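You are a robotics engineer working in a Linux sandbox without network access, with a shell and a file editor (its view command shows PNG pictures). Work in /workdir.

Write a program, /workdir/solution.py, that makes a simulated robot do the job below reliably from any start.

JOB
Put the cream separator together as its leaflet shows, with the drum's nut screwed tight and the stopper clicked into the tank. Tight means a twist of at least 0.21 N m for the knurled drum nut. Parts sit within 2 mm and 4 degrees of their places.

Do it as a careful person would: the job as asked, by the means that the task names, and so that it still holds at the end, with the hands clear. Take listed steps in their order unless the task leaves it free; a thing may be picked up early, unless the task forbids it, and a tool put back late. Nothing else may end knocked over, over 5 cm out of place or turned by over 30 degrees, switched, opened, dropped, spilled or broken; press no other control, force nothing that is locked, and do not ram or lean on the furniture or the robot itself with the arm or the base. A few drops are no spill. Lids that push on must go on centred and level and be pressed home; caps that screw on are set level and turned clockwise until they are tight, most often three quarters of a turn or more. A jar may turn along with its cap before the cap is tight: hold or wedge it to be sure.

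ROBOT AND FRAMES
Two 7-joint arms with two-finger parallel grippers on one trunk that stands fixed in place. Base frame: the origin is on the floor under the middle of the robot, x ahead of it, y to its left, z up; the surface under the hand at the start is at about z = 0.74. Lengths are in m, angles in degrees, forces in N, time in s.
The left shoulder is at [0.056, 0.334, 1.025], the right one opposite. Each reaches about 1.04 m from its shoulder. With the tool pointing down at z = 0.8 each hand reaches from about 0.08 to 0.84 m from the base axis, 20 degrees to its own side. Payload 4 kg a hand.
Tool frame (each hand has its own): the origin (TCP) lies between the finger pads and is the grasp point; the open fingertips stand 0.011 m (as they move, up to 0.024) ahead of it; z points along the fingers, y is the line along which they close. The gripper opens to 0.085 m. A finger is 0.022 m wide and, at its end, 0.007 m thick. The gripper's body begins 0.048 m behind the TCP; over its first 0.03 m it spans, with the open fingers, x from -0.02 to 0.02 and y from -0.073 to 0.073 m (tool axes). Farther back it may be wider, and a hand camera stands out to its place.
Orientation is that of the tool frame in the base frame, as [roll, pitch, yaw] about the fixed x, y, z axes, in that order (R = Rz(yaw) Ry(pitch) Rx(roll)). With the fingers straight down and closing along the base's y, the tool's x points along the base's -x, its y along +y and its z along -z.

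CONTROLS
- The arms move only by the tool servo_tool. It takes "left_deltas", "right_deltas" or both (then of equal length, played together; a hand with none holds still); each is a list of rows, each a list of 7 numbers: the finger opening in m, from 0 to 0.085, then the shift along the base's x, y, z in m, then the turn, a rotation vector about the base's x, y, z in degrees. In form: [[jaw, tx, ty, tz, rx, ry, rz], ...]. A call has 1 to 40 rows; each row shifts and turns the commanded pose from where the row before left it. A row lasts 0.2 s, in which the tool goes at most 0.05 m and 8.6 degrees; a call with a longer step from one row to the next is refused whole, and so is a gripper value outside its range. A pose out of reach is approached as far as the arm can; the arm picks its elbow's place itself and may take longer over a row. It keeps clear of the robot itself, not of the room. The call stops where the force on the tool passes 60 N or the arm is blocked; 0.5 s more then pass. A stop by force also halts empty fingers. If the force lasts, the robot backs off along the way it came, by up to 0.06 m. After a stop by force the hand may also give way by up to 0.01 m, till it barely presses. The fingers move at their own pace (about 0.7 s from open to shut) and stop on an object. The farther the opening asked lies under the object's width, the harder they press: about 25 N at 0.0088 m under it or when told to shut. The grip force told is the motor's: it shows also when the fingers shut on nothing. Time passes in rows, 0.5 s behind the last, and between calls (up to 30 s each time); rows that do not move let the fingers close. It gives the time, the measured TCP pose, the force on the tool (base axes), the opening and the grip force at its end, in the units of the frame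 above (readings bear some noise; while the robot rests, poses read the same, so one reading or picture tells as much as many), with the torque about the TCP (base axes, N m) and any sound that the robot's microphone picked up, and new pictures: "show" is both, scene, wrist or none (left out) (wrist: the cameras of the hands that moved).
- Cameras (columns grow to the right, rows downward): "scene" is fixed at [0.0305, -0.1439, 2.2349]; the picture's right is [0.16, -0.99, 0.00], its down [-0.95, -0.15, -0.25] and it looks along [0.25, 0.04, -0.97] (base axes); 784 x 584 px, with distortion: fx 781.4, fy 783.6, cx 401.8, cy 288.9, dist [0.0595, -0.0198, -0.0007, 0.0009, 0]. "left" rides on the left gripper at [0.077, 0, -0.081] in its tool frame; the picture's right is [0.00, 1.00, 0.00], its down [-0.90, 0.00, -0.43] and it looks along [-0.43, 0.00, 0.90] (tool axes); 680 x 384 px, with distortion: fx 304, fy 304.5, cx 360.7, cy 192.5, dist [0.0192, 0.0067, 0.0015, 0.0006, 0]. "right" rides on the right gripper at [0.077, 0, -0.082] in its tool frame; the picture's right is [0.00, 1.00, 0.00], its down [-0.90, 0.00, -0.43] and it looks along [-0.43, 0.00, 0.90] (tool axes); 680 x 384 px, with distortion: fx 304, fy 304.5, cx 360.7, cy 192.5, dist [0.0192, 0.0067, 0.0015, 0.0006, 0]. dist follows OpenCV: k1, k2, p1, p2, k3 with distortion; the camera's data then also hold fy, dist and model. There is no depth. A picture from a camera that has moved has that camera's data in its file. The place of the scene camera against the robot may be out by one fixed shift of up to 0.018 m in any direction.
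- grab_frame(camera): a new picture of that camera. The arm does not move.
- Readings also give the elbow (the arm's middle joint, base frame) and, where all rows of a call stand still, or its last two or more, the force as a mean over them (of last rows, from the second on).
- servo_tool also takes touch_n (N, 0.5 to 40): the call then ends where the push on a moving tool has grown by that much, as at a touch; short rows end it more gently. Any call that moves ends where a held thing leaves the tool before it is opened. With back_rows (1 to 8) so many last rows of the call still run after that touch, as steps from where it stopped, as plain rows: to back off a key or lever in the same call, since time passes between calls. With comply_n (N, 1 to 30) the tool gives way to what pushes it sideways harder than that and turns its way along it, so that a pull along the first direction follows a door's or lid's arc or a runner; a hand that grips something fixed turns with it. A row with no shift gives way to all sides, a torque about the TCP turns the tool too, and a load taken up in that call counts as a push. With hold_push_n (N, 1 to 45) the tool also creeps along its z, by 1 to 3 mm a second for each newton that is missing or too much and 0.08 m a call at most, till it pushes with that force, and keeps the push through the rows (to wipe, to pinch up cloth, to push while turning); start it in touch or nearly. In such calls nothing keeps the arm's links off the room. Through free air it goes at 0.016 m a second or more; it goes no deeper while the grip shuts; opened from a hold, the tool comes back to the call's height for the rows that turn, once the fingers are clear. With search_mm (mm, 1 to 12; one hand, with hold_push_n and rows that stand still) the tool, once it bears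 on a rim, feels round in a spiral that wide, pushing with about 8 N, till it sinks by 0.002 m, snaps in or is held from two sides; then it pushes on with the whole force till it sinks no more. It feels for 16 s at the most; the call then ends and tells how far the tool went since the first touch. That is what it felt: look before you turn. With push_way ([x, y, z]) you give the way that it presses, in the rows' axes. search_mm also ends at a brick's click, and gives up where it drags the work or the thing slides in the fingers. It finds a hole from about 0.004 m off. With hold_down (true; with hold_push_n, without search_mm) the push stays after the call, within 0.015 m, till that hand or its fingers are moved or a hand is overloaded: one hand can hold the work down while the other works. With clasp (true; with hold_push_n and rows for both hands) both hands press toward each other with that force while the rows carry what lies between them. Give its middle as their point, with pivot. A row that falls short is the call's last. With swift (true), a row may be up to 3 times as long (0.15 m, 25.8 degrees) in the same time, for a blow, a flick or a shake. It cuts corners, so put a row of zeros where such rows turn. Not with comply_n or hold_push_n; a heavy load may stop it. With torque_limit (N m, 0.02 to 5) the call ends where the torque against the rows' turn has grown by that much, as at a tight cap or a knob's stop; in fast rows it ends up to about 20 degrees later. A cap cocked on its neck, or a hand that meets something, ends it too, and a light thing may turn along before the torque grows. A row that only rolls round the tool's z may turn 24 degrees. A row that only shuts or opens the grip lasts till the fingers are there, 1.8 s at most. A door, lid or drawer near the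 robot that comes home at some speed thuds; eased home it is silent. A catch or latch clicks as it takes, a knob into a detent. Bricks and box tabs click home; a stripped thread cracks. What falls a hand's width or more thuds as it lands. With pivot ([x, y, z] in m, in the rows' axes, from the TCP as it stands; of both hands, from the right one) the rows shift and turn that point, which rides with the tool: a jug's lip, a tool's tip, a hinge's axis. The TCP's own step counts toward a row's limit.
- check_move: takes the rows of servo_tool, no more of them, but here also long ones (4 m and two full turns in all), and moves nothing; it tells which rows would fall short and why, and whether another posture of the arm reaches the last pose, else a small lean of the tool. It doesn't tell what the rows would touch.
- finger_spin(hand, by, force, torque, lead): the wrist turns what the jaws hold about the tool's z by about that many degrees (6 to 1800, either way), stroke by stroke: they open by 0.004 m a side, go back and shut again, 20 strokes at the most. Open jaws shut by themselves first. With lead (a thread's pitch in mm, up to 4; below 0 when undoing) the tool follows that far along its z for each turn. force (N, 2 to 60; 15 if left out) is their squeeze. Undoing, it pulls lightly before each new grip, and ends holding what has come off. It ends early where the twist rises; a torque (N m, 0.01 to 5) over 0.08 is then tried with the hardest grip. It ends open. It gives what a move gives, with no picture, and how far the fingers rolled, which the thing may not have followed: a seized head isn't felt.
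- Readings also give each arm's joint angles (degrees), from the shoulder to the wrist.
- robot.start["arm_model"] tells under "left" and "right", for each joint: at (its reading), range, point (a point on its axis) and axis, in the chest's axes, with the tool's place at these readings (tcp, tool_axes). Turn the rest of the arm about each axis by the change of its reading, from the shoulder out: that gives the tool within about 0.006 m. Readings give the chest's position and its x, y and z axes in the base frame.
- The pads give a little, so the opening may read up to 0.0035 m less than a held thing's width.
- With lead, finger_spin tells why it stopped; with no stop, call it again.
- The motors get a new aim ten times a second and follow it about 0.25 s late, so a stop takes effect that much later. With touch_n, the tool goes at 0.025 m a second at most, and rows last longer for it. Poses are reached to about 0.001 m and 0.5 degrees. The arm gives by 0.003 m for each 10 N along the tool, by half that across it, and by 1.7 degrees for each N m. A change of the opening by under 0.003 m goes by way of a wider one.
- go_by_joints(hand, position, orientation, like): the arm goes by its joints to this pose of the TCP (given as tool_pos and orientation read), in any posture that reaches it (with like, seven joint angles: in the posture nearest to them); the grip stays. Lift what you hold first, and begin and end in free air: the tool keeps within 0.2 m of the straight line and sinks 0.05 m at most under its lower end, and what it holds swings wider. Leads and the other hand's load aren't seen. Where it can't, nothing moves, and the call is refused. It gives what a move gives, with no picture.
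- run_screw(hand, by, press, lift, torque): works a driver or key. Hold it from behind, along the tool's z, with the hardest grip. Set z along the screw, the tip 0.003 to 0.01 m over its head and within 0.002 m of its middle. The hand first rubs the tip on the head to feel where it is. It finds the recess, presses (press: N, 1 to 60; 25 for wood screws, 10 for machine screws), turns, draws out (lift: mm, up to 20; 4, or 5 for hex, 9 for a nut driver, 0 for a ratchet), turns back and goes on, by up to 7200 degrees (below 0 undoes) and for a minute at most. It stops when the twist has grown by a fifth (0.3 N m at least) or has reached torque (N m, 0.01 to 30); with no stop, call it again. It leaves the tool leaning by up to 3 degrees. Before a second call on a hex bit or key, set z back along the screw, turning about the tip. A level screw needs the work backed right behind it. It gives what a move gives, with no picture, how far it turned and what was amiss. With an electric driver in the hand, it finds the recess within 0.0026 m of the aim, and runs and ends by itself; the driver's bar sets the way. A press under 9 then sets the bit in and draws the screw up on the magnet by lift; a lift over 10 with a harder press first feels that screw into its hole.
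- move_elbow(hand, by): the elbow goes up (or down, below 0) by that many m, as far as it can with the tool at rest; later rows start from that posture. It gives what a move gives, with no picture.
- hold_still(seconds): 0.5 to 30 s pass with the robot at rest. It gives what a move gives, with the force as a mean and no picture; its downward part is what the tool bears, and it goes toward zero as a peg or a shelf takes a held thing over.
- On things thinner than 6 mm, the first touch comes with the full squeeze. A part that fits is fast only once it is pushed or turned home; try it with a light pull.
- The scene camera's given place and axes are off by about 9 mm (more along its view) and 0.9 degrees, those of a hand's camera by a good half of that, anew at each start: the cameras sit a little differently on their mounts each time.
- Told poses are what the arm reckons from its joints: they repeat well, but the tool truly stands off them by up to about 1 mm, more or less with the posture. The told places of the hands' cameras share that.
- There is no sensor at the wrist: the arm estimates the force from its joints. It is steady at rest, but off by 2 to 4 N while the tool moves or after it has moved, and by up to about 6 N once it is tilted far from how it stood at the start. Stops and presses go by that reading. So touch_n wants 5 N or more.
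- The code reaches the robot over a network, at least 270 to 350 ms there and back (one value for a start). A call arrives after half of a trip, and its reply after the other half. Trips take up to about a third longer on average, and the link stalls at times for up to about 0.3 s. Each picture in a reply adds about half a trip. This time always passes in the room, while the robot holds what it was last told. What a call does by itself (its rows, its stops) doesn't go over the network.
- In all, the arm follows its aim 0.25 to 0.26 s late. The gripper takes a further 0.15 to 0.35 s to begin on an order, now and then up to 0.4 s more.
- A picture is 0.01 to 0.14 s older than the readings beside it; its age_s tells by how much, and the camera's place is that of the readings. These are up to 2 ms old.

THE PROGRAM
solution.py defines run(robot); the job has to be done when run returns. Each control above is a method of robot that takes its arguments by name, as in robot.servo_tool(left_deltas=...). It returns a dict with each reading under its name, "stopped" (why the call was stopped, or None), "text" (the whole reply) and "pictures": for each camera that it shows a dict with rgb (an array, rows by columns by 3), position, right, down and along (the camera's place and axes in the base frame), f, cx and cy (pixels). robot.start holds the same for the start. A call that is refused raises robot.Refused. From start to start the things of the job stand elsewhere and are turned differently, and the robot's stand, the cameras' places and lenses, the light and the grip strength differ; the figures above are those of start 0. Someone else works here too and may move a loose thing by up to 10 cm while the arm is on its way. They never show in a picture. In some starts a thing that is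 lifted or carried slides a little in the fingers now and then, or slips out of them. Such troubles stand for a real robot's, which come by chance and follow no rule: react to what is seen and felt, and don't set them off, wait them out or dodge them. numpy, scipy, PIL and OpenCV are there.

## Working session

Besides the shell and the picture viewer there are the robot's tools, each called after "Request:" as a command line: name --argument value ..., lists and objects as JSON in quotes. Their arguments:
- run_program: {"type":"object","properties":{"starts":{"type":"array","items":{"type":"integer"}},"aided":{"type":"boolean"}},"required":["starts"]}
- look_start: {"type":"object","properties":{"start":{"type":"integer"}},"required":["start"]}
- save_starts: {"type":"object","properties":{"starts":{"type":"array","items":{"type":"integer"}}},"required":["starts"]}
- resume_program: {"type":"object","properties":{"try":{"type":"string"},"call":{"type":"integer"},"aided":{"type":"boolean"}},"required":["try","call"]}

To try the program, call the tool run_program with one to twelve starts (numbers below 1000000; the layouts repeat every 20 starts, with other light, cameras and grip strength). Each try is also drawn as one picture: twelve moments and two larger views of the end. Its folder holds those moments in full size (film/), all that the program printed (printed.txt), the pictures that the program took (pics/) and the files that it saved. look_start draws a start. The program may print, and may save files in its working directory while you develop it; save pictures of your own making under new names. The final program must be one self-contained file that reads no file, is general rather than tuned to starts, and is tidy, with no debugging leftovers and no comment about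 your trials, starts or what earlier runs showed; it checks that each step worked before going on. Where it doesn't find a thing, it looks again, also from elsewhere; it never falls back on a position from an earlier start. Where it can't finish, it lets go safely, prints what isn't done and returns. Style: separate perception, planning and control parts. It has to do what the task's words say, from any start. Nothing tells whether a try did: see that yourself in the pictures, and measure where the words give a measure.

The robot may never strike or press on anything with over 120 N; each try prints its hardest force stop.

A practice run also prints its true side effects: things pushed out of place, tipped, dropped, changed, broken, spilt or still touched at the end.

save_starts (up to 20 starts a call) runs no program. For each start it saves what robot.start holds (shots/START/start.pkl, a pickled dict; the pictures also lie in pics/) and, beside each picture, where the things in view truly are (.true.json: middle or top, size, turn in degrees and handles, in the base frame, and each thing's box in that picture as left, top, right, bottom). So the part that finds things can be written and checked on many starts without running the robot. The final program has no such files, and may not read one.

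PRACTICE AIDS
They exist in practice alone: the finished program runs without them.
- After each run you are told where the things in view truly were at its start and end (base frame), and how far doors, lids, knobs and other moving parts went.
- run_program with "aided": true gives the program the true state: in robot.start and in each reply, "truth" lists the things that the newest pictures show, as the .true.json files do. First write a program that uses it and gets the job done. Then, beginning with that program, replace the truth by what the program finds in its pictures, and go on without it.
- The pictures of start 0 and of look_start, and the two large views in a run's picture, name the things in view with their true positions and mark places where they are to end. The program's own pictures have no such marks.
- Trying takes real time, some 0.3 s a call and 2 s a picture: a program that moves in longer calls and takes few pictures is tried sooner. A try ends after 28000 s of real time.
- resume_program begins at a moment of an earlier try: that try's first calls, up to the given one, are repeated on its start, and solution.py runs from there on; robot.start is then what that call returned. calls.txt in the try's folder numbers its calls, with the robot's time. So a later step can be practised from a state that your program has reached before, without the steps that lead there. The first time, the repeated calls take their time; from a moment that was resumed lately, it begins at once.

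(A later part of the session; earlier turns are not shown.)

View /workdir/v/all0.png

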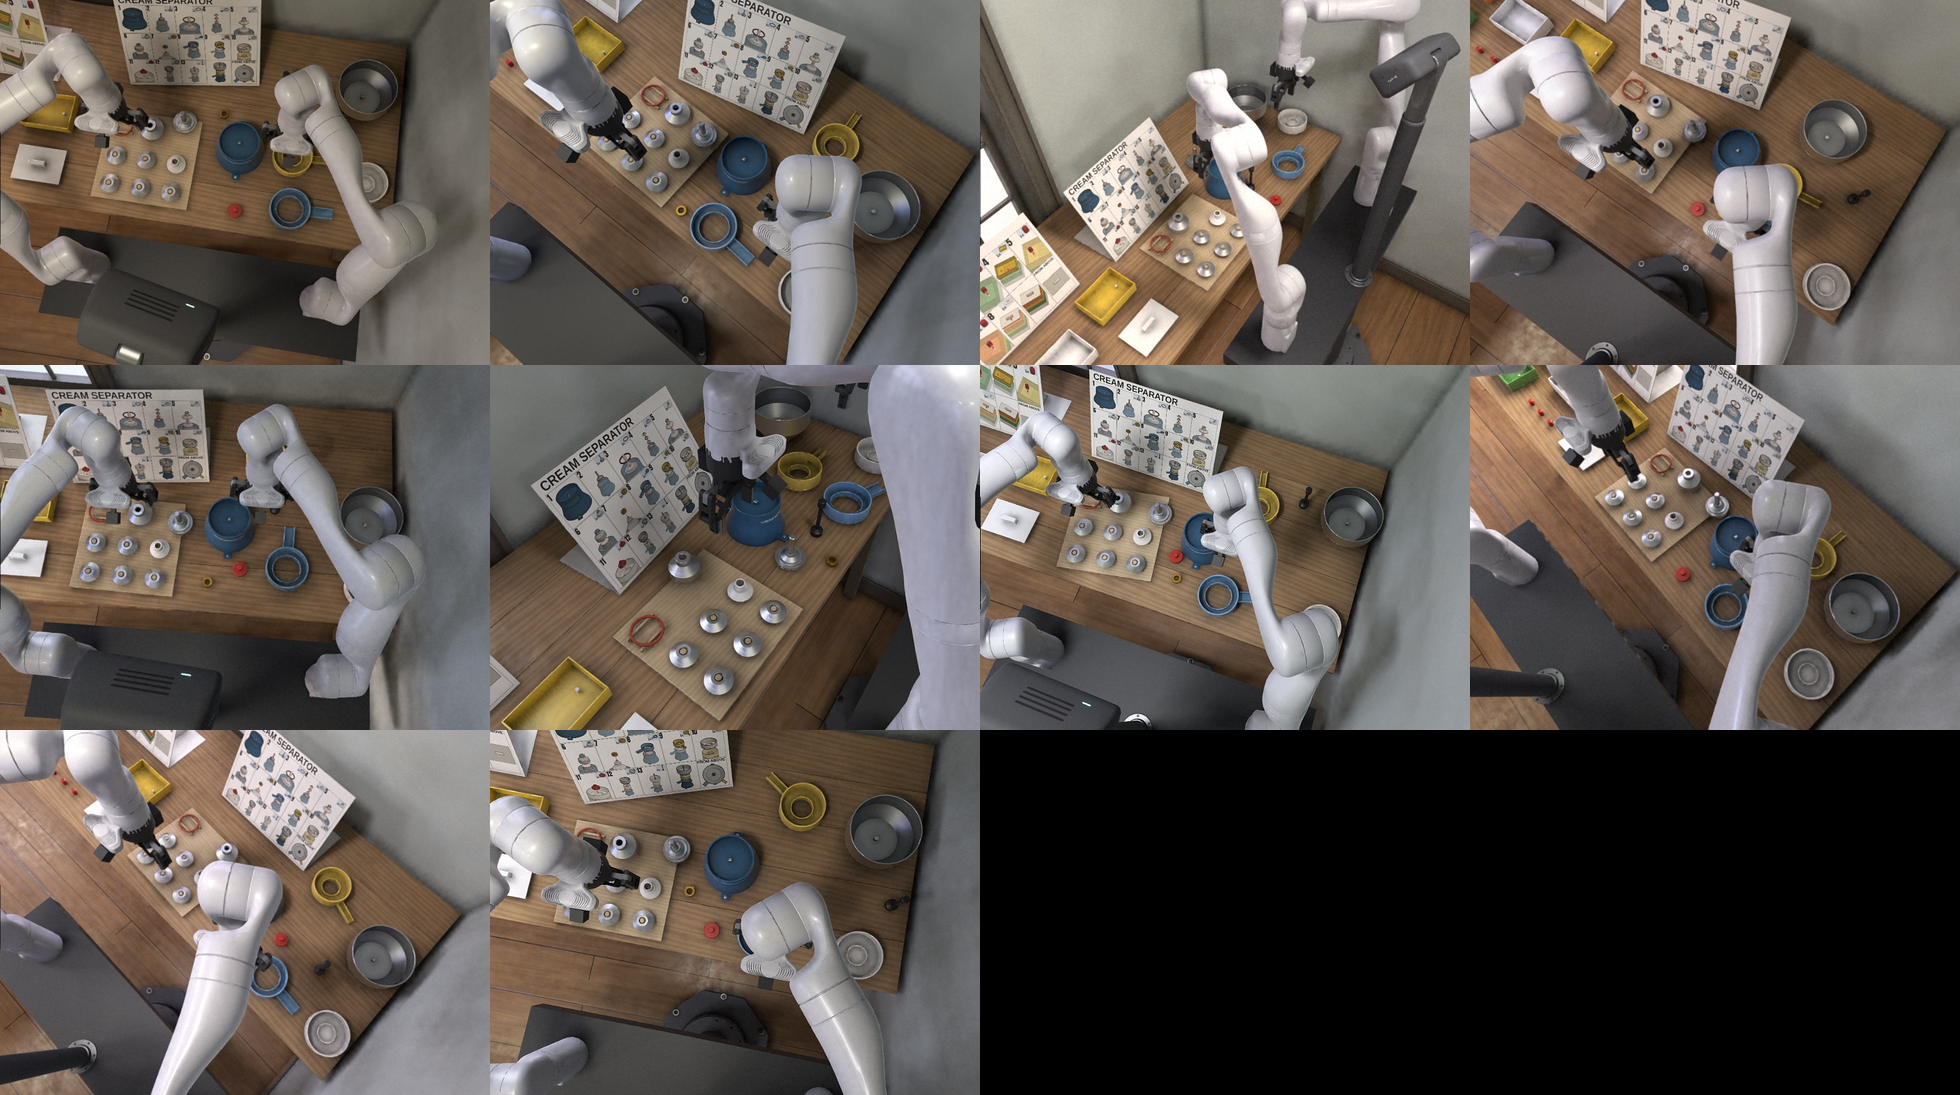

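View /workdir/v/all1.png

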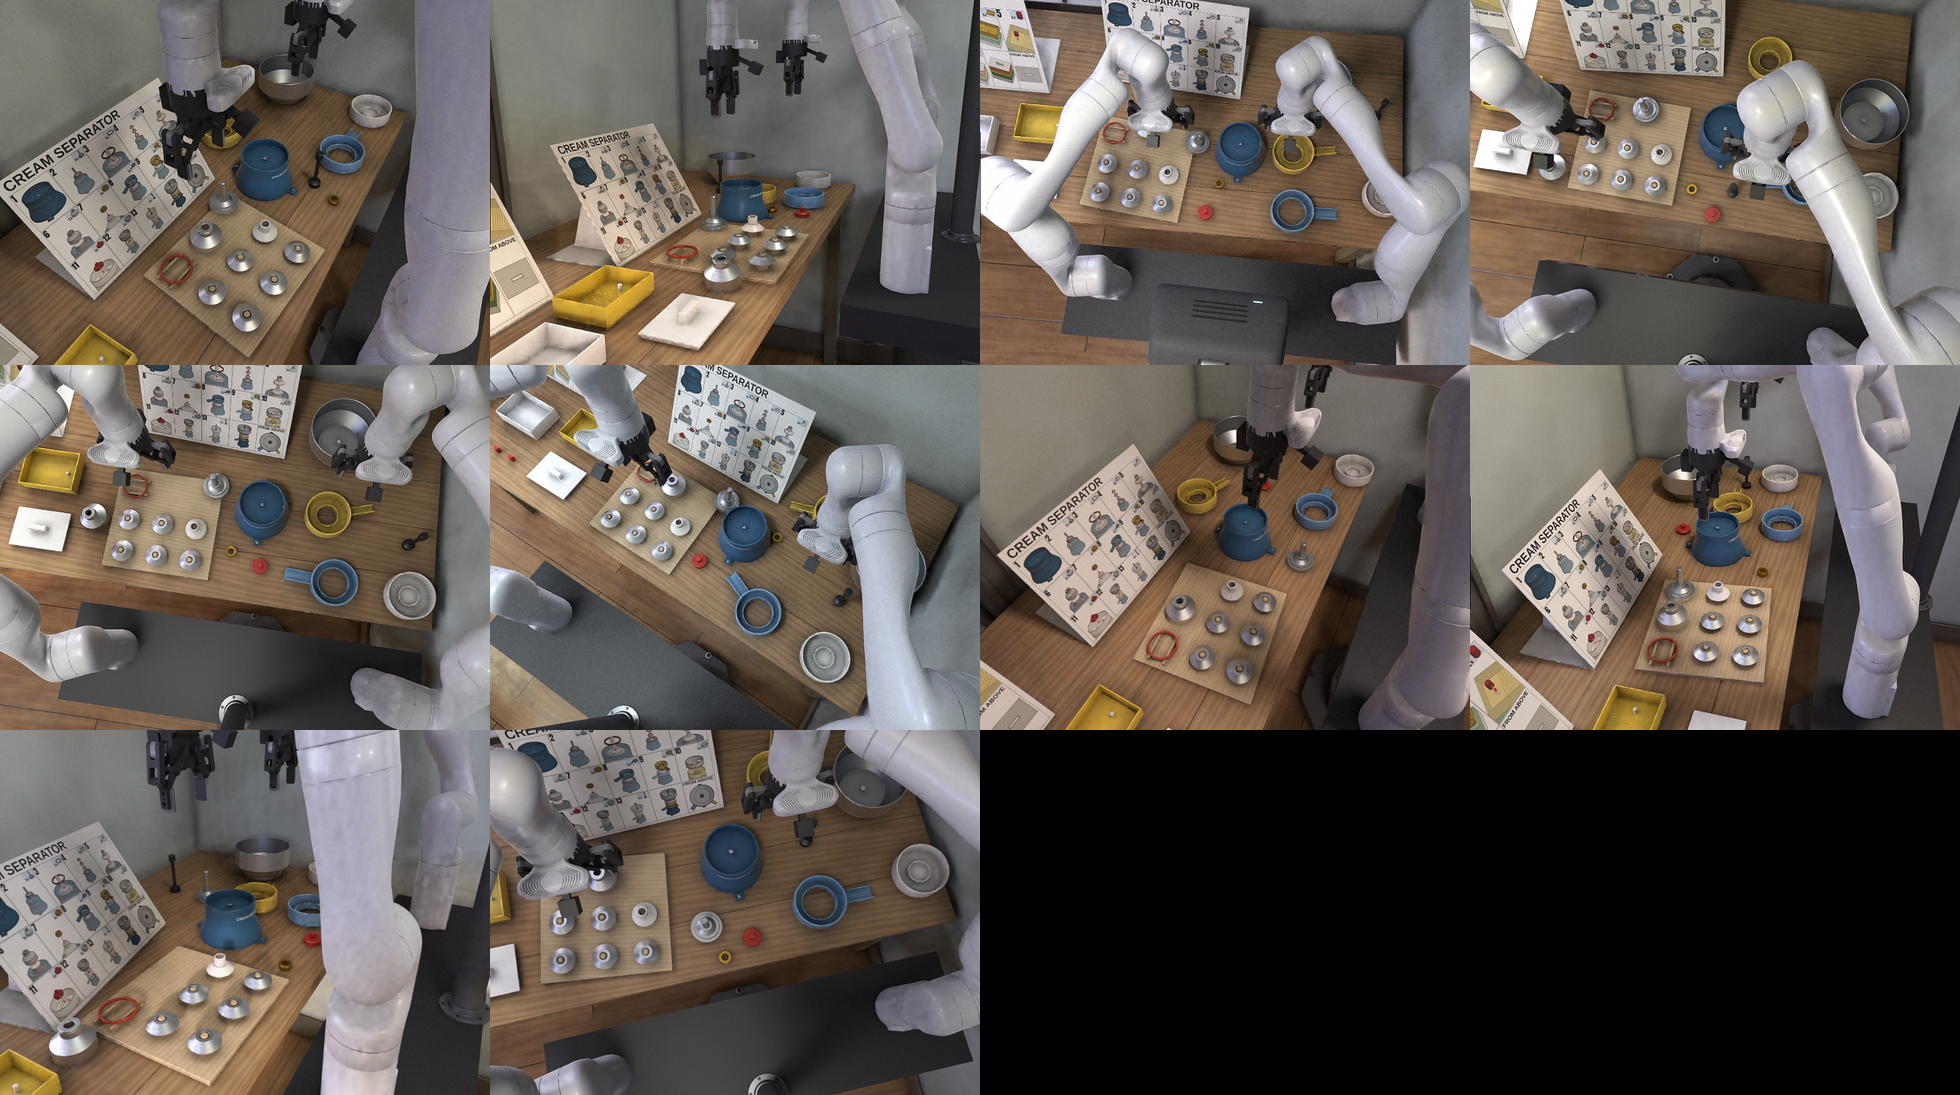

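View /workdir/v/leaf0.png

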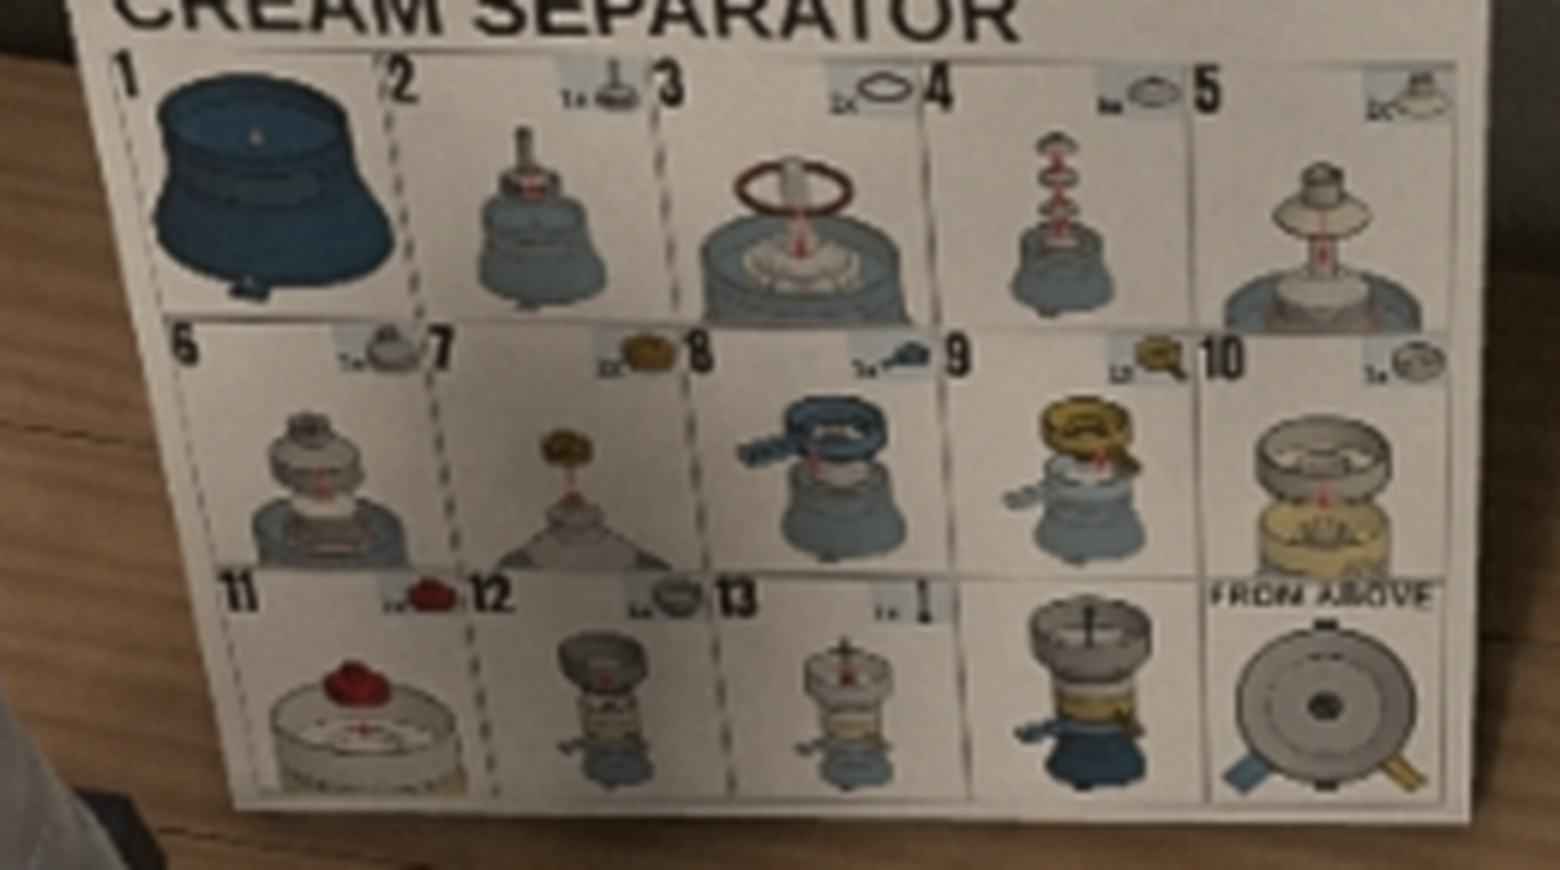

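```bash
cd /workdir; python3 - <<'E'
import json,pickle,numpy as np
keys=set();names={}
for i in range(20):
    for c in ['scene','left','right']:
        d=json.load(open(f'/workdir/shots/{i}/pics/000_{c}.true.json'))
        keys|=set(d.keys())
        for t in d['things']:
            keys|=set(t.keys()); names.setdefault(t['name'],set()).add((tuple(t['size']),tuple(t['foot_top_z']),t['tilt']))
print(keys)
for n,v in names.items(): print(n,v)
for i in range(20):
    d=pickle.load(open(f'shots/{i}/start.pkl','rb'))
    T=json.load(open(f'/workdir/shots/{i}/pics/000_scene.true.json'))['things']
    discs=[t for t in T if t['name']=='cone disc']
    print(i,d['left_tool_pos'],d['left_orientation'],d['right_tool_pos'],d['right_orientation'],d['pictures']['scene']['position'],d['pictures']['left']['f'],d['pictures']['right']['f'],d['pictures']['left']['rgb'].shape,[ (t['yaw']) for t in discs][:2], d['chest position'])
    print('     ',d['left_joint angles'],d['right_joint angles'])
E
```

```text
{'foot_top_z', 'time_s', 'centre', 'tilt', 'name', 'size', 'box', 'yaw', 'things'}
drum base {((0.074, 0.074, 0.088), (0.74, 0.828), 0), ((0.074, 0.074, 0.088), (0.749, 0.837), 0), ((0.074, 0.074, 0.088), (0.738, 0.84), 9), ((0.074, 0.074, 0.088), (0.736, 0.846), 13), ((0.074, 0.074, 0.088), (0.74, 0.837), 8)}
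red sealing ring {((0.072, 0.072, 0.005), (0.759, 0.764), 0)}
cone disc {((0.058, 0.057, 0.014), (0.764, 0.778), 0)}
white parting disc {((0.058, 0.057, 0.032), (0.764, 0.797), 0)}
drum hood {((0.073, 0.073, 0.057), (0.74, 0.806), 7), ((0.073, 0.073, 0.057), (0.749, 0.806), 0), ((0.073, 0.073, 0.057), (0.74, 0.797), 0)}
blue skim milk spout {((0.195, 0.124, 0.042), (0.74, 0.782), 0)}
yellow cream spout {((0.195, 0.124, 0.045), (0.74, 0.785), 0)}
white float chamber {((0.124, 0.124, 0.043), (0.74, 0.783), 0)}
red float {((0.044, 0.044, 0.028), (0.74, 0.768), 0)}
milk tank {((0.18, 0.18, 0.1), (0.74, 0.84), 0)}
knurled drum nut {((0.03, 0.029, 0.013), (0.74, 0.753), 0)}
tank stopper {((0.032, 0.032, 0.117), (0.74, 0.857), 0)}
0 [0.3977, 0.2309, 1.1043] [179.9, 0.1, 180.0] [0.4232, -0.1808, 1.0705] [-180.0, 0.1, -180.0] [ 0.0305 -0.1439  2.2349] 304.0 304.0 (384, 680, 3) [-90.0, -90.0] [0.0001, 0.0001, 1.0248]
      [-42.9, 26.7, -90.4, 88.7, 26.8, 91.3, 133.2] [-13.6, 16.8, -47.8, 87.9, 12.6, 80.7, 144.9]
1 [0.4293, 0.1645, 1.0867] [-180.0, 0.0, 180.0] [0.5054, -0.1991, 1.021] [180.0, 0.0, -180.0] [ 0.3359 -0.2037  1.8087] 304.0 304.0 (384, 680, 3) [-92.0, -92.0] [-0.0001, -0.0, 1.0246]
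      [2.6, 14.9, -28.4, 83.6, 7.1, 83.3, 149.0] [-12.4, 29.5, -46.7, 81.6, 21.5, 78.0, 145.0]
2 [0.4473, 0.1059, 1.0534] [-180.0, 0.0, 180.0] [0.3923, -0.2403, 1.1136] [179.9, 0.1, -180.0] [-0.2092  0.9413  2.1381] 304.0 304.0 (384, 680, 3) [-91.0, -91.0] [0.0, -0.0, 1.0249]
      [9.4, 22.2, -30.6, 80.8, 11.3, 80.1, 139.9] [-46.8, 22.0, -87.5, 88.3, 22.0, 90.5, 139.8]
3 [0.4274, 0.1696, 1.094] [-180.0, 0.0, -180.0] [0.4459, -0.1124, 1.0721] [179.9, -0.1, 179.9] [ 0.3485 -0.1103  1.8445] 304.0 304.0 (384, 680, 3) [-91.0, -91.0] [0.0, 0.0001, 1.0247]
      [-0.8, 14.7, -32.2, 83.1, 7.8, 84.5, 148.8] [11.3, 20.4, -26.4, 78.9, 8.9, 82.8, 142.5]
4 [0.4209, 0.1845, 1.0647] [180.0, 0.0, -180.0] [0.4413, -0.1292, 1.0807] [-180.0, 0.1, 180.0] [ 0.     -0.1165  2.1461] 304.0 304.0 (384, 680, 3) [-91.0, -91.0] [-0.0001, -0.0001, 1.0248]
      [1.0, 12.9, -26.3, 89.8, 5.8, 78.7, 152.1] [5.7, 19.2, -31.8, 79.8, 10.1, 83.7, 142.9]
5 [0.4882, 0.2397, 1.036] [-179.9, 0.0, -180.0] [0.4432, -0.1226, 1.0961] [180.0, 0.0, -180.0] [0.1742 0.6762 1.5918] 304.0 304.0 (384, 680, 3) [-92.0, -92.0] [-0.0, -0.0, 1.0247]
      [-8.4, 21.1, -29.0, 85.2, 10.3, 76.3, 158.6] [8.1, 19.5, -29.8, 76.3, 9.5, 86.7, 142.9]
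6 [0.4611, 0.2879, 1.0256] [180.0, 0.0, 180.0] [0.4484, -0.1016, 1.0686] [180.0, 0.0, 180.0] [ 0.0486 -0.2139  2.2332] 304.0 304.0 (384, 680, 3) [-80.0, -80.0] [0.0002, -0.0001, 1.0248]
      [-25.7, 19.3, -42.9, 92.6, 13.6, 73.4, 160.5] [11.9, 21.8, -27.9, 77.9, 10.0, 82.8, 140.7]
7 [0.4212, 0.1847, 1.0963] [180.0, 0.0, -180.0] [0.4999, -0.2132, 1.0413] [-180.0, 0.1, -180.0] [ 0.2715 -0.3297  1.8252] 304.0 304.0 (384, 680, 3) [-90.0, -90.0] [0.0001, -0.0, 1.0248]
      [4.2, 11.8, -22.2, 84.9, 4.5, 84.2, 153.6] [-18.8, 30.1, -55.7, 80.6, 24.8, 82.0, 143.4]
8 [0.4378, 0.1419, 1.1146] [-180.0, 0.1, -179.9] [0.4304, -0.1623, 1.1103] [180.0, 0.0, -180.0] [ 0.3387 -0.2716  1.8342] 304.0 304.0 (384, 680, 3) [-93.0, -93.0] [-0.0001, -0.0, 1.0249]
      [6.0, 17.2, -29.2, 75.7, 8.3, 89.1, 145.8] [-3.2, 16.2, -37.9, 79.1, 9.9, 87.9, 146.1]
9 [0.4946, 0.2246, 1.0463] [-180.0, 0.0, 180.0] [0.4437, -0.1203, 1.0694] [-179.9, 0.0, -179.9] [ 0.3902 -0.091   1.8993] 304.0 304.0 (384, 680, 3) [-90.0, -90.0] [0.0, -0.0001, 1.0249]
      [-11.8, 23.9, -38.5, 81.6, 14.9, 79.6, 153.0] [4.9, 21.0, -34.9, 80.2, 12.0, 82.5, 140.5]
10 [0.4486, 0.3051, 1.0848] [-180.0, -0.1, 179.9] [0.4497, -0.0987, 1.05] [-180.0, 0.1, 180.0] [0.1553 0.6679 1.5094] 304.0 304.0 (384, 680, 3) [-96.0, -96.0] [-0.0, -0.0, 1.0248]
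      [-19.0, 12.8, -28.5, 86.5, 6.1, 82.3, 170.3] [10.1, 23.1, -31.0, 80.2, 11.8, 79.8, 138.9]
11 [0.4942, 0.2267, 1.0652] [-180.0, 0.0, 180.0] [0.4291, -0.1651, 1.0901] [180.0, 0.0, -179.9] [0.0478 1.3064 1.1817] 304.0 304.0 (384, 680, 3) [-90.0, -90.0] [-0.0002, -0.0001, 1.0248]
      [-6.1, 21.3, -28.8, 79.3, 10.2, 81.9, 157.5] [-10.0, 18.1, -47.3, 82.7, 13.2, 84.9, 143.0]
12 [0.4208, 0.1861, 1.0971] [180.0, -0.1, -179.9] [0.4474, -0.1062, 1.0683] [180.0, 0.0, 180.0] [ 0.0093 -0.0263  2.1693] 304.0 304.0 (384, 680, 3) [-96.0, -96.0] [-0.0002, 0.0001, 1.0247]
      [-8.1, 13.8, -38.5, 84.4, 8.5, 84.8, 149.6] [11.4, 21.3, -27.6, 78.6, 9.8, 82.5, 141.3]
13 [0.4535, 0.3002, 1.0915] [180.0, 0.2, -179.9] [0.4534, -0.0746, 1.1107] [-180.0, 0.1, -179.9] [ 0.2678 -0.016   1.8856] 304.0 304.0 (384, 680, 3) [-91.0, -91.0] [-0.0001, 0.0, 1.0248]
      [-44.7, 28.3, -78.6, 84.0, 27.8, 89.8, 147.4] [23.3, 22.5, -15.7, 67.3, 6.0, 90.9, 142.3]
14 [0.473, 0.2675, 1.04] [-180.0, -0.1, 179.9] [0.5062, -0.1974, 1.0498] [180.0, 0.0, -180.0] [ 0.1646 -0.0165  1.8458] 304.0 304.0 (384, 680, 3) [-90.0, -90.0] [-0.0, -0.0001, 1.0248]
      [-24.2, 21.9, -47.0, 87.9, 16.2, 77.4, 155.8] [-11.2, 28.2, -45.6, 77.4, 19.9, 82.5, 146.5]
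15 [0.4202, 0.1865, 1.1205] [-179.8, 0.1, -179.9] [0.5018, -0.2076, 1.0347] [-179.8, 0.0, -179.9] [ 0.1529 -0.2136  1.8182] 304.0 304.0 (384, 680, 3) [-90.0, -90.0] [0.0001, 0.0, 1.0247]
      [-18.6, 16.7, -55.1, 80.5, 13.5, 89.6, 144.5] [-15.1, 29.0, -49.8, 80.9, 22.2, 80.3, 145.2]
16 [0.4328, 0.1566, 1.1073] [180.0, 0.1, -180.0] [0.4727, -0.2683, 1.0708] [-179.9, 0.1, -180.0] [0.2301 0.6628 1.5952] 304.0 304.0 (384, 680, 3) [-83.0, -83.0] [-0.0001, -0.0, 1.0247]
      [8.4, 14.7, -22.2, 79.3, 5.5, 86.9, 149.7] [-26.9, 21.9, -52.0, 83.5, 17.3, 82.9, 154.9]
17 [0.4401, 0.134, 1.0499] [-180.0, 0.0, -179.9] [0.4423, -0.3159, 1.0794] [-180.0, 0.0, -180.0] [0.1662 0.9825 1.63  ] 304.0 304.0 (384, 680, 3) [-84.0, -84.0] [-0.0002, -0.0004, 1.0249]
      [6.2, 19.3, -29.4, 85.1, 9.5, 78.1, 143.7] [-50.3, 33.1, -88.2, 87.8, 33.1, 90.8, 143.0]
18 [0.423, 0.1808, 1.1267] [179.9, 0.0, -180.0] [0.4189, -0.1916, 1.0918] [179.9, 0.1, 179.8] [-0.0151  0.7442  1.2862] 304.0 304.0 (384, 680, 3) [-90.0, -90.0] [-0.0001, 0.0001, 1.0248]
      [1.2, 12.6, -27.5, 78.9, 5.8, 90.0, 151.9] [-23.4, 18.4, -60.9, 85.8, 16.1, 85.0, 142.2]
19 [0.3991, 0.2284, 1.1005] [180.0, 0.1, -180.0] [0.4428, -0.125, 1.0979] [180.0, 0.0, 180.0] [0.1274 0.0267 1.8409] 304.0 304.0 (384, 680, 3) [-97.0, -97.0] [-0.0001, -0.0, 1.025]
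      [-10.9, 7.4, -31.6, 89.7, 4.0, 83.9, 159.1] [6.2, 19.6, -32.3, 76.3, 10.4, 87.1, 142.5]
```

Request:
look_start --start 5

```text
t: 0.0
left_tool_pos: [0.4882, 0.2397, 1.036]
left_orientation: [-179.9, 0.0, -180.0]
left_wrist_force: [0.0, 0.0, 0.0]
left_wrist_torque: [0.0, 0.0, 0.0]
left_gripper_width: 0.0851
left_grasp_force: 0.0
left_joint angles: [-8.4, 21.1, -29.0, 85.2, 10.3, 76.3, 158.6]
left_elbow: [0.206, 0.3581, 1.419]
right_tool_pos: [0.4432, -0.1226, 1.0961]
right_orientation: [180.0, 0.0, -180.0]
right_wrist_force: [0.0, 0.0, 0.0]
right_wrist_torque: [0.0, 0.0, 0.0]
right_gripper_width: 0.0851
right_grasp_force: 0.2
right_joint angles: [8.1, 19.5, -29.8, 76.3, 9.5, 86.7, 142.9]
right_elbow: [0.197, -0.317, 1.423]
chest position: [-0.0, -0.0, 1.0247]
chest axes: [[1.0, 0.0, 0.0], [0.0, 1.0, 0.0], [0.0, 0.0, 1.0]]
pictures: runs/002_start5/pics/000_scene.png, runs/002_start5/pics/000_right.png, runs/002_start5/pics/000_left.png
```

View /workdir/runs/002_start5/pics/000_scene.png

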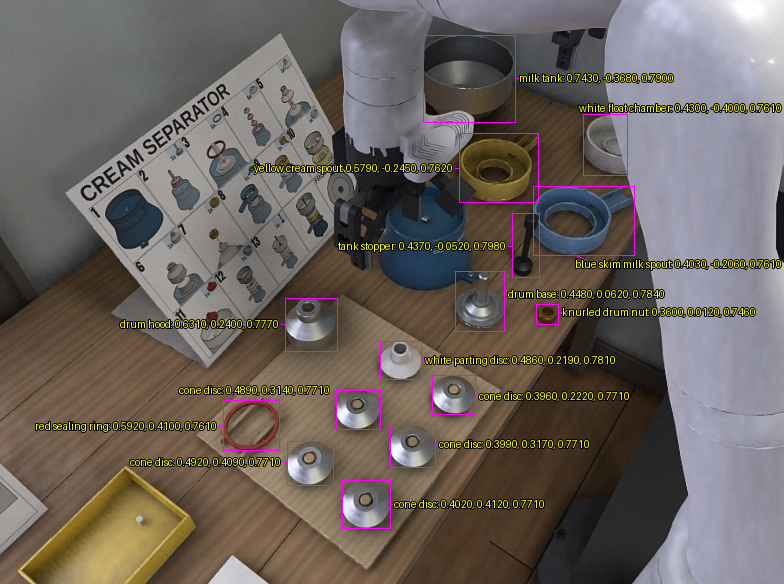

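```bash
cd /workdir; python3 - <<'E'
import json,pickle,numpy as np
for i in range(20):
    T=json.load(open(f'/workdir/shots/{i}/pics/000_scene.true.json'))['things']
    print(i,[(t['name'],t['centre'],t['tilt'],t['yaw']) for t in T if t['name'] in('drum base','drum hood')])
E
pip list 2>/dev/null | head -50; which gcc g++ cc
```

```text
0 [('drum base', [0.546, 0.146, 0.793], 0, 11.0), ('drum hood', [0.504, 0.242, 0.777], 0, -90.0)]
1 [('drum base', [0.64, 0.161, 0.793], 0, -92.0), ('drum hood', [0.643, 0.261, 0.777], 0, -92.0)]
2 [('drum base', [0.696, -0.118, 0.784], 0, 109.0), ('drum hood', [0.551, 0.173, 0.777], 0, -91.0)]
3 [('drum base', [0.628, 0.166, 0.793], 0, -133.0), ('drum hood', [0.628, 0.305, 0.777], 0, -91.0)]
4 [('drum base', [0.483, 0.11, 0.793], 0, -71.0), ('drum hood', [0.499, 0.231, 0.777], 0, -92.0)]
5 [('drum base', [0.448, 0.062, 0.784], 0, -120.0), ('drum hood', [0.631, 0.24, 0.777], 0, -93.0)]
6 [('drum base', [0.569, 0.177, 0.793], 0, 97.0), ('drum hood', [0.56, 0.311, 0.777], 0, -80.0)]
7 [('drum base', [0.63, 0.095, 0.793], 0, 6.0), ('drum hood', [0.624, 0.226, 0.777], 0, -138.0)]
8 [('drum base', [0.526, 0.064, 0.789], 8, -2.0), ('drum hood', [0.677, 0.159, 0.777], 0, 158.0)]
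9 [('drum base', [0.649, 0.166, 0.793], 0, -133.0), ('drum hood', [0.628, 0.309, 0.777], 0, -90.0)]
10 [('drum base', [0.525, 0.148, 0.793], 0, 143.0), ('drum hood', [0.5, 0.262, 0.777], 0, -96.0)]
11 [('drum base', [0.551, 0.17, 0.793], 0, 79.0), ('drum hood', [0.398, 0.467, 0.773], 7, -5.0)]
12 [('drum base', [0.499, 0.137, 0.791], 13, -139.0), ('drum hood', [0.533, 0.3, 0.777], 0, 103.0)]
13 [('drum base', [0.623, 0.247, 0.793], 0, 63.0), ('drum hood', [0.419, 0.474, 0.768], 0, -97.0)]
14 [('drum base', [0.539, 0.15, 0.793], 0, 65.0), ('drum hood', [0.399, 0.477, 0.768], 0, 83.0)]
15 [('drum base', [0.605, 0.112, 0.789], 9, -178.0), ('drum hood', [0.554, 0.28, 0.777], 0, -90.0)]
16 [('drum base', [0.36, 0.011, 0.784], 0, -111.0), ('drum hood', [0.567, 0.304, 0.777], 0, -83.0)]
17 [('drum base', [0.531, 0.12, 0.793], 0, -84.0), ('drum hood', [0.521, 0.219, 0.777], 0, -84.0)]
18 [('drum base', [0.652, -0.184, 0.784], 0, 85.0), ('drum hood', [0.515, 0.423, 0.768], 0, 13.0)]
19 [('drum base', [0.338, 0.054, 0.784], 0, -82.0), ('drum hood', [0.508, 0.271, 0.777], 0, -97.0)]which: no gcc in (/usr/local/sbin:/usr/local/bin:/usr/sbin:/usr/bin:/sbin:/bin)
which: no g++ in (/usr/local/sbin:/usr/local/bin:/usr/sbin:/usr/bin:/sbin:/bin)
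which: no cc in (/usr/local/sbin:/usr/local/bin:/usr/sbin:/usr/bin:/sbin:/bin)
```

```bash
cd /workdir; mkdir -p dev; cat > dev/base.py <<'E'
import numpy as np, pickle, time
from scipy.spatial.transform import Rotation as Rot
DOWN=np.array([[-1.,0,0],[0,1,0],[0,0,-1]])
def Rz(a): return Rot.from_euler('z',a,degrees=True).as_matrix()
def Ry(a): return Rot.from_euler('y',a,degrees=True).as_matrix()
def Rx(a): return Rot.from_euler('x',a,degrees=True).as_matrix()
CAM_P=np.array([0.077,0,-0.081]); 
CAM_R=np.array([[0,1,0],[-0.902,0,-0.432],[-0.432,0,0.902]]).T
class Arm:
    def __init__(s,robot,side):
        s.r=robot;s.side=side;s.jaw=0.085;s.upd(robot.start)
        s.jaw=min(0.085,s.w)
    def upd(s,d):
        s.d=d
        if s.side+'_tool_pos' not in d: return d
        s.p=np.array(d[s.side+'_tool_pos']);s.R=Rot.from_euler('xyz',d[s.side+'_orientation'],degrees=True).as_matrix()
        s.w=d[s.side+'_gripper_width'];s.f=np.array(d[s.side+'_wrist_force']);s.q=d[s.side+'_joint angles']
        return d
    def rows(s,p,R=None,step=0.045,ang=8.,jaw=None):
        if jaw is not None: s.jaw=jaw
        R=s.R if R is None else R
        dp=np.array(p)-s.p;rv=Rot.from_matrix(R@s.R.T).as_rotvec(degrees=True)
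        n=int(max(1,np.ceil(np.linalg.norm(dp)/step),np.ceil(np.linalg.norm(rv)/ang)))
        return [[float(s.jaw),*map(float,dp/n),*map(float,rv/n)]]*n
    def servo(s,rows,**k):
        return s.upd(s.r.servo_tool(**{s.side+'_deltas':rows},**k))
    def go(s,p,R=None,step=0.045,jaw=None,**k):
        rows=s.rows(p,R,step,jaw=jaw)
        while rows:
            d=s.servo(rows[:40],**k);rows=rows[40:]
            if d['stopped']: print('STOP',d['stopped']);break
        return d
    def shot(s,name):
        d=s.r.grab_frame(camera=s.side);pic=d['pictures'][s.side]
        pickle.dump(dict(pic=pic,p=s.p,R=s.R,truth=d.get('truth')),open(name+'.pkl','wb'))
        return pic
    def look(s,target,dist,R,name=None):
        c=np.array(target)-R@CAM_R[:,2]*dist
        p=c-R@CAM_P
        s.go(p,R)
        print(name,'err',np.round(s.p-p,4),np.round(Rot.from_matrix(R@s.R.T).as_rotvec(degrees=True),1),s.q)
        if name: return s.shot(name)
E
cat dev/base.py > solution.py; cat >> solution.py <<'E'
def run(robot):
    print(robot.start.keys()); print(robot.start['truth'])
    L=Arm(robot,'left');R=Arm(robot,'right')
    t=time.time()
    R.go([0.42,-0.35,1.1])
    print(R.d['text'],time.time()-t)
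    Rl=Ry(-25)@DOWN
    L.look([0.76,0.15,0.87],0.33,Rl,'leaf_all')
    print(L.d['text'],time.time()-t)
    for i,(y) in enumerate([0.28,0.15,0.02]):
        for j,(x,z) in enumerate([(0.78,0.92),(0.72,0.82)]):
            L.look([x,y,z],0.21,Rl,f'leaf_{i}{j}')
    L.go([0.45,0.25,1.05],DOWN)
    print(time.time()-t)
E
```

```text
(no output)
```

Request:
run_program --starts '[0]' --aided true

```text
start 0: the program ran to its end; ended at 20 s after 16 calls; force stops 0; side effects: none; picture: runs/003_start0/film.png
truly, at the start (base frame, m): drum base middle [0.546, 0.146, 0.793], turned 11.0 degrees; red sealing ring middle [0.504, 0.342, 0.761], turned -90.0 degrees; cone disc middle [0.314, 0.337, 0.771], turned -90.0 degrees; cone disc middle [0.314, 0.242, 0.771], turned -90.0 degrees; cone disc middle [0.314, 0.147, 0.771], turned -90.0 degrees; cone disc middle [0.404, 0.337, 0.771], turned -90.0 degrees; cone disc middle [0.404, 0.242, 0.771], turned -90.0 degrees; white parting disc middle [0.404, 0.147, 0.781], turned -90.0 degrees; drum hood middle [0.504, 0.242, 0.777], turned -90.0 degrees; blue skim milk spout middle [0.317, -0.255, 0.761], turned -88.0 degrees; yellow cream spout middle [0.484, -0.242, 0.762], turned -88.0 degrees; white float chamber middle [0.431, -0.442, 0.761], turned 99.0 degrees; red float middle [0.289, -0.055, 0.754], turned 82.0 degrees; milk tank middle [0.715, -0.403, 0.79], turned -92.0 degrees; knurled drum nut middle [0.595, 0.029, 0.746], turned 179.0 degrees; tank stopper middle [0.712, -0.15, 0.798], turned -111.0 degrees
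truly, at the end (base frame, m): drum base middle [0.546, 0.146, 0.793], turned 11.0 degrees; red sealing ring middle [0.504, 0.342, 0.761], turned -90.0 degrees; cone disc middle [0.314, 0.337, 0.771], turned -90.0 degrees; cone disc middle [0.314, 0.242, 0.771], turned -90.0 degrees; cone disc middle [0.314, 0.147, 0.771], turned -90.0 degrees; cone disc middle [0.404, 0.337, 0.771], turned -90.0 degrees; cone disc middle [0.404, 0.242, 0.771], turned -90.0 degrees; white parting disc middle [0.404, 0.147, 0.781], turned -90.0 degrees; drum hood middle [0.504, 0.242, 0.777], turned -90.0 degrees; blue skim milk spout middle [0.317, -0.255, 0.761], turned -88.0 degrees; yellow cream spout middle [0.484, -0.242, 0.762], turned -88.0 degrees; white float chamber middle [0.431, -0.442, 0.761], turned 99.0 degrees; red float middle [0.289, -0.055, 0.754], turned 82.0 degrees; milk tank middle [0.715, -0.403, 0.79], turned -92.0 degrees; knurled drum nut middle [0.595, 0.029, 0.746], turned 179.0 degrees; tank stopper middle [0.712, -0.15, 0.798], turned -111.0 degrees
]}, {'name': 'tank stopper', 'centre': [0.712, -0.15, 0.798], 'size': [0.032, 0.032, 0.117], 'yaw': -111.0, 'tilt': 0, 'foot_top_z': [0.74, 0.857]}]
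t: 1.8
left_tool_pos: [0.3978, 0.2306, 1.1044]
left_orientation: [-180.0, 0.1, 180.0]
left_wrist_force: [0.0, 0.4, -0.2]
left_wrist_torque: [-0.07, 0.1, 0.03]
left_gripper_width: 0.0851
left_grasp_force: 0.1
left_joint angles: [-42.9, 26.7, -90.4, 88.6, 26.8, 91.3, 133.2]
left_elbow: [0.186, 0.4641, 1.4031]
right_tool_pos: [0.4196, -0.3499, 1.1001]
right_orientation: [179.9, 0.1, -180.0]
right_wrist_force: [0.6, 0.2, 0.2]
right_wrist_torque: [0.0, -0.05, -0.08]
right_gripper_width: 0.0851
right_grasp_force: 0.0
right_joint angles: [-41.4, 10.2, -45.7, 88.5, 7.2, 84.3, 175.5]
right_elbow: [0.1081, -0.3819, 1.44]
right joints allow a turn about the tool's z of: [360.0, 0.0]
chest position: [0.0001, 0.0001, 1.0248]
chest axes: [[1.0, -0.0001, 0.0], [0.0001, 1.0, 0.0], [0.0, 0.0, 1.0]] 1.829686164855957
leaf_all err [-0.0007 -0.0007  0.0002] [ 0.1 -0.3 -0.2] [-15.1, 37.4, -68.0, 84.3, 56.0, 67.8, 120.3]
t: 3.8
left_tool_pos: [0.6083, 0.1493, 1.0389]
left_orientation: [-179.9, 24.7, -179.8]
left_wrist_force: [-2.1, -0.2, 0.2]
left_wrist_torque: [-0.14, -0.34, 0.18]
left_gripper_width: 0.0851
left_grasp_force: 0.1
left_joint angles: [-15.1, 37.4, -68.0, 84.3, 56.0, 67.8, 120.3]
left_elbow: [0.3, 0.404, 1.3631]
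right_tool_pos: [0.4196, -0.3501, 1.1002]
right_orientation: [-180.0, 0.1, -180.0]
right_wrist_force: [0.2, 0.1, 0.3]
right_wrist_torque: [-0.16, -0.06, 0.01]
right_gripper_width: 0.0851
right_grasp_force: 0.0
right_joint angles: [-41.3, 10.3, -45.6, 88.4, 7.4, 84.3, 175.4]
right_elbow: [0.1081, -0.3819, 1.44]
left joints allow a turn about the tool's z of: [60.0, -360.0]
chest position: [0.0001, 0.0, 1.0248]
chest axes: [[1.0, -0.0001, 0.0001], [0.0001, 1.0, 0.0], [-0.0001, 0.0, 1.0]] 5.5842955112457275
leaf_00 err [ 0.0009  0.0005 -0.0006] [ 0.2 -0.   0.2] [-24.7, 48.6, -66.7, 70.7, 59.0, 66.4, 140.9]
leaf_01 err [-0.     -0.0006  0.0013] [-0.1  0.4 -0. ] [-28.9, 47.6, -61.9, 94.0, 68.0, 50.5, 123.5]
leaf_10 err [-0.0006  0.0006 -0.0011] [-0.  -0.4 -0. ] [-7.2, 50.1, -62.6, 63.7, 61.4, 71.3, 131.0]
leaf_11 err [0.0001 0.0003 0.0005] [-0.2  0.4  0. ] [-10.5, 49.1, -58.5, 87.6, 69.2, 56.3, 112.3]
leaf_20 err [ 0.0009  0.     -0.0003] [-0.  -0.3  0.1] [12.5, 55.2, -56.7, 46.9, 62.6, 77.8, 128.4]
leaf_21 err [-0.0007 -0.0004  0.0005] [ 0.1  0.4 -0.1] [7.8, 54.0, -55.2, 73.8, 68.9, 63.9, 107.7]
28.26425313949585
```

```bash
cd /workdir; ls . runs/003_start0 runs/003_start0/*/; cat runs/003_start0/calls.txt; head -c 1500 runs/003_start0/printed.txt
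```

```text
.:
dev
pics
runs
shots
solution.py
start0
v

runs/003_start0:
calls.txt
film
film.png
leaf_00.pkl
leaf_01.pkl
leaf_10.pkl
leaf_11.pkl
leaf_20.pkl
leaf_21.pkl
leaf_all.pkl
pics
printed.txt
solution.py

runs/003_start0/film/:
00_0s.png
01_0s.png
02_6s.png
03_6s.png
04_6s.png
05_13s.png
06_13s.png
07_20s.png
08_20s.png
09_20s.png
10_20s.png
11_20s.png

runs/003_start0/pics/:
000_left.json
000_left.png
000_right.json
000_right.png
000_scene.json
000_scene.png
003_left.json
003_left.png
006_left.json
006_left.png
008_left.json
008_left.png
010_left.json
010_left.png
013_left.json
013_left.png
015_left.json
015_left.png
017_left.json
017_left.png
1 1.8 s servo_tool
2 3.8 s servo_tool
3 4.2 s grab_frame
4 6.1 s servo_tool
5 6.5 s grab_frame
6 8.2 s servo_tool
7 8.6 s grab_frame
8 10.5 s servo_tool
9 10.8 s grab_frame
10 12.7 s servo_tool
11 13.0 s grab_frame
12 14.9 s servo_tool
13 15.3 s grab_frame
14 17.1 s servo_tool
15 17.5 s grab_frame
16 20.1 s servo_tool
dict_keys(['stopped', 'text', 't', 'left_tool_pos', 'left_orientation', 'left_wrist_force', 'left_wrist_torque', 'left_gripper_width', 'left_grasp_force', 'left_joint angles', 'left_elbow', 'right_tool_pos', 'right_orientation', 'right_wrist_force', 'right_wrist_torque', 'right_gripper_width', 'right_grasp_force', 'right_joint angles', 'right_elbow', 'chest position', 'chest axes', 'truth', 'pictures', 'arm_model'])
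[{'name': 'drum base', 'centre': [0.546, 0.146, 0.793], 'size': [0.074, 0.074, 0.088], 'yaw': 11.0, 'tilt': 0, 'foot_top_z': [0.749, 0.837]}, {'name': 'red sealing ring', 'centre': [0.504, 0.342, 0.761], 'size': [0.072, 0.072, 0.005], 'yaw': -90.0, 'tilt': 0, 'foot_top_z': [0.759, 0.764]}, {'name': 'cone disc', 'centre': [0.314, 0.337, 0.771], 'size': [0.058, 0.057, 0.014], 'yaw': -90.0, 'tilt': 0, 'foot_top_z': [0.764, 0.778]}, {'name': 'cone disc', 'centre': [0.314, 0.242, 0.771], 'size': [0.058, 0.057, 0.014], 'yaw': -90.0, 'tilt': 0, 'foot_top_z': [0.764, 0.778]}, {'name': 'cone disc', 'centre': [0.314, 0.147, 0.771], 'size': [0.058, 0.057, 0.014], 'yaw': -90.0, 'tilt': 0, 'foot_top_z': [0.764, 0.778]}, {'name': 'cone disc', 'centre': [0.404, 0.337, 0.771], 'size': [0.058, 0.057, 0.014], 'yaw': -90.0, 'tilt': 0, 'foot_top_z': [0.764, 0.778]}, {'name': 'cone disc', 'centre': [0.404, 0.242, 0.771], 'size': [0.058, 0.057, 0.014], 'yaw': -90.0, 'tilt': 0, 'foot_top_z': [0.764, 0.778]}, {'name': 'white parting disc', 'centre': [0.404, 0.147, 0.781], 'size': [0.058,
```

View /workdir/runs/003_start0/film.png

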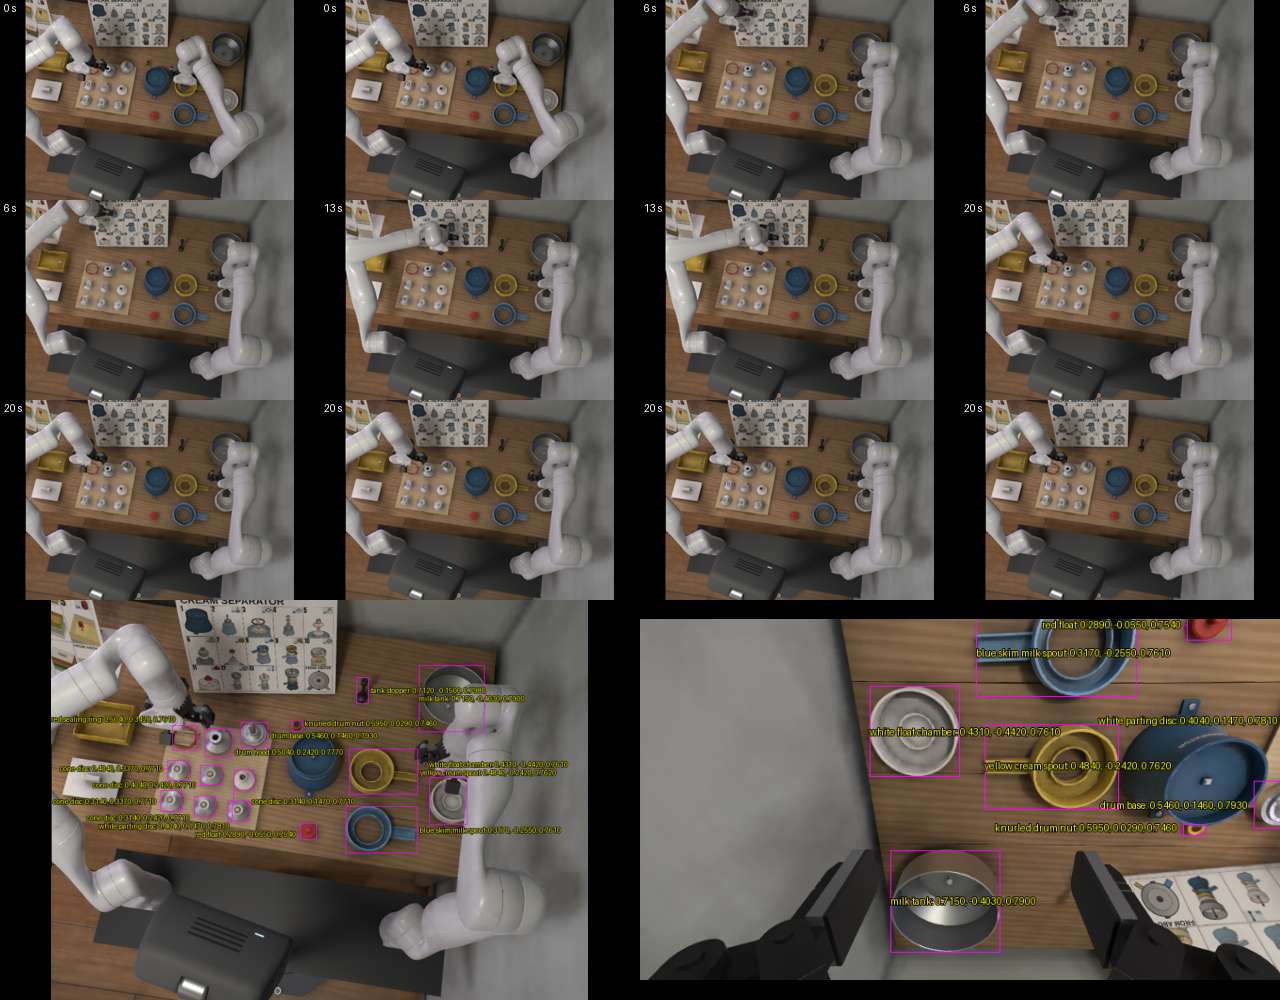

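```bash
cd /workdir; python3 - <<'E'
import pickle,numpy as np
from PIL import Image
def im(n): return Image.fromarray(pickle.load(open(f'runs/003_start0/{n}.pkl','rb'))['pic']['rgb']).rotate(180)
W=Image.new('RGB',(2040,768))
for i in range(3):
    for j in range(2): W.paste(im(f'leaf_{i}{j}'),(680*i,384*j))
W.save('v/leaf.png')
im('leaf_all').resize((2040,1152),Image.LANCZOS).save('v/leafall.png')
E
```

```text
(no output)
```

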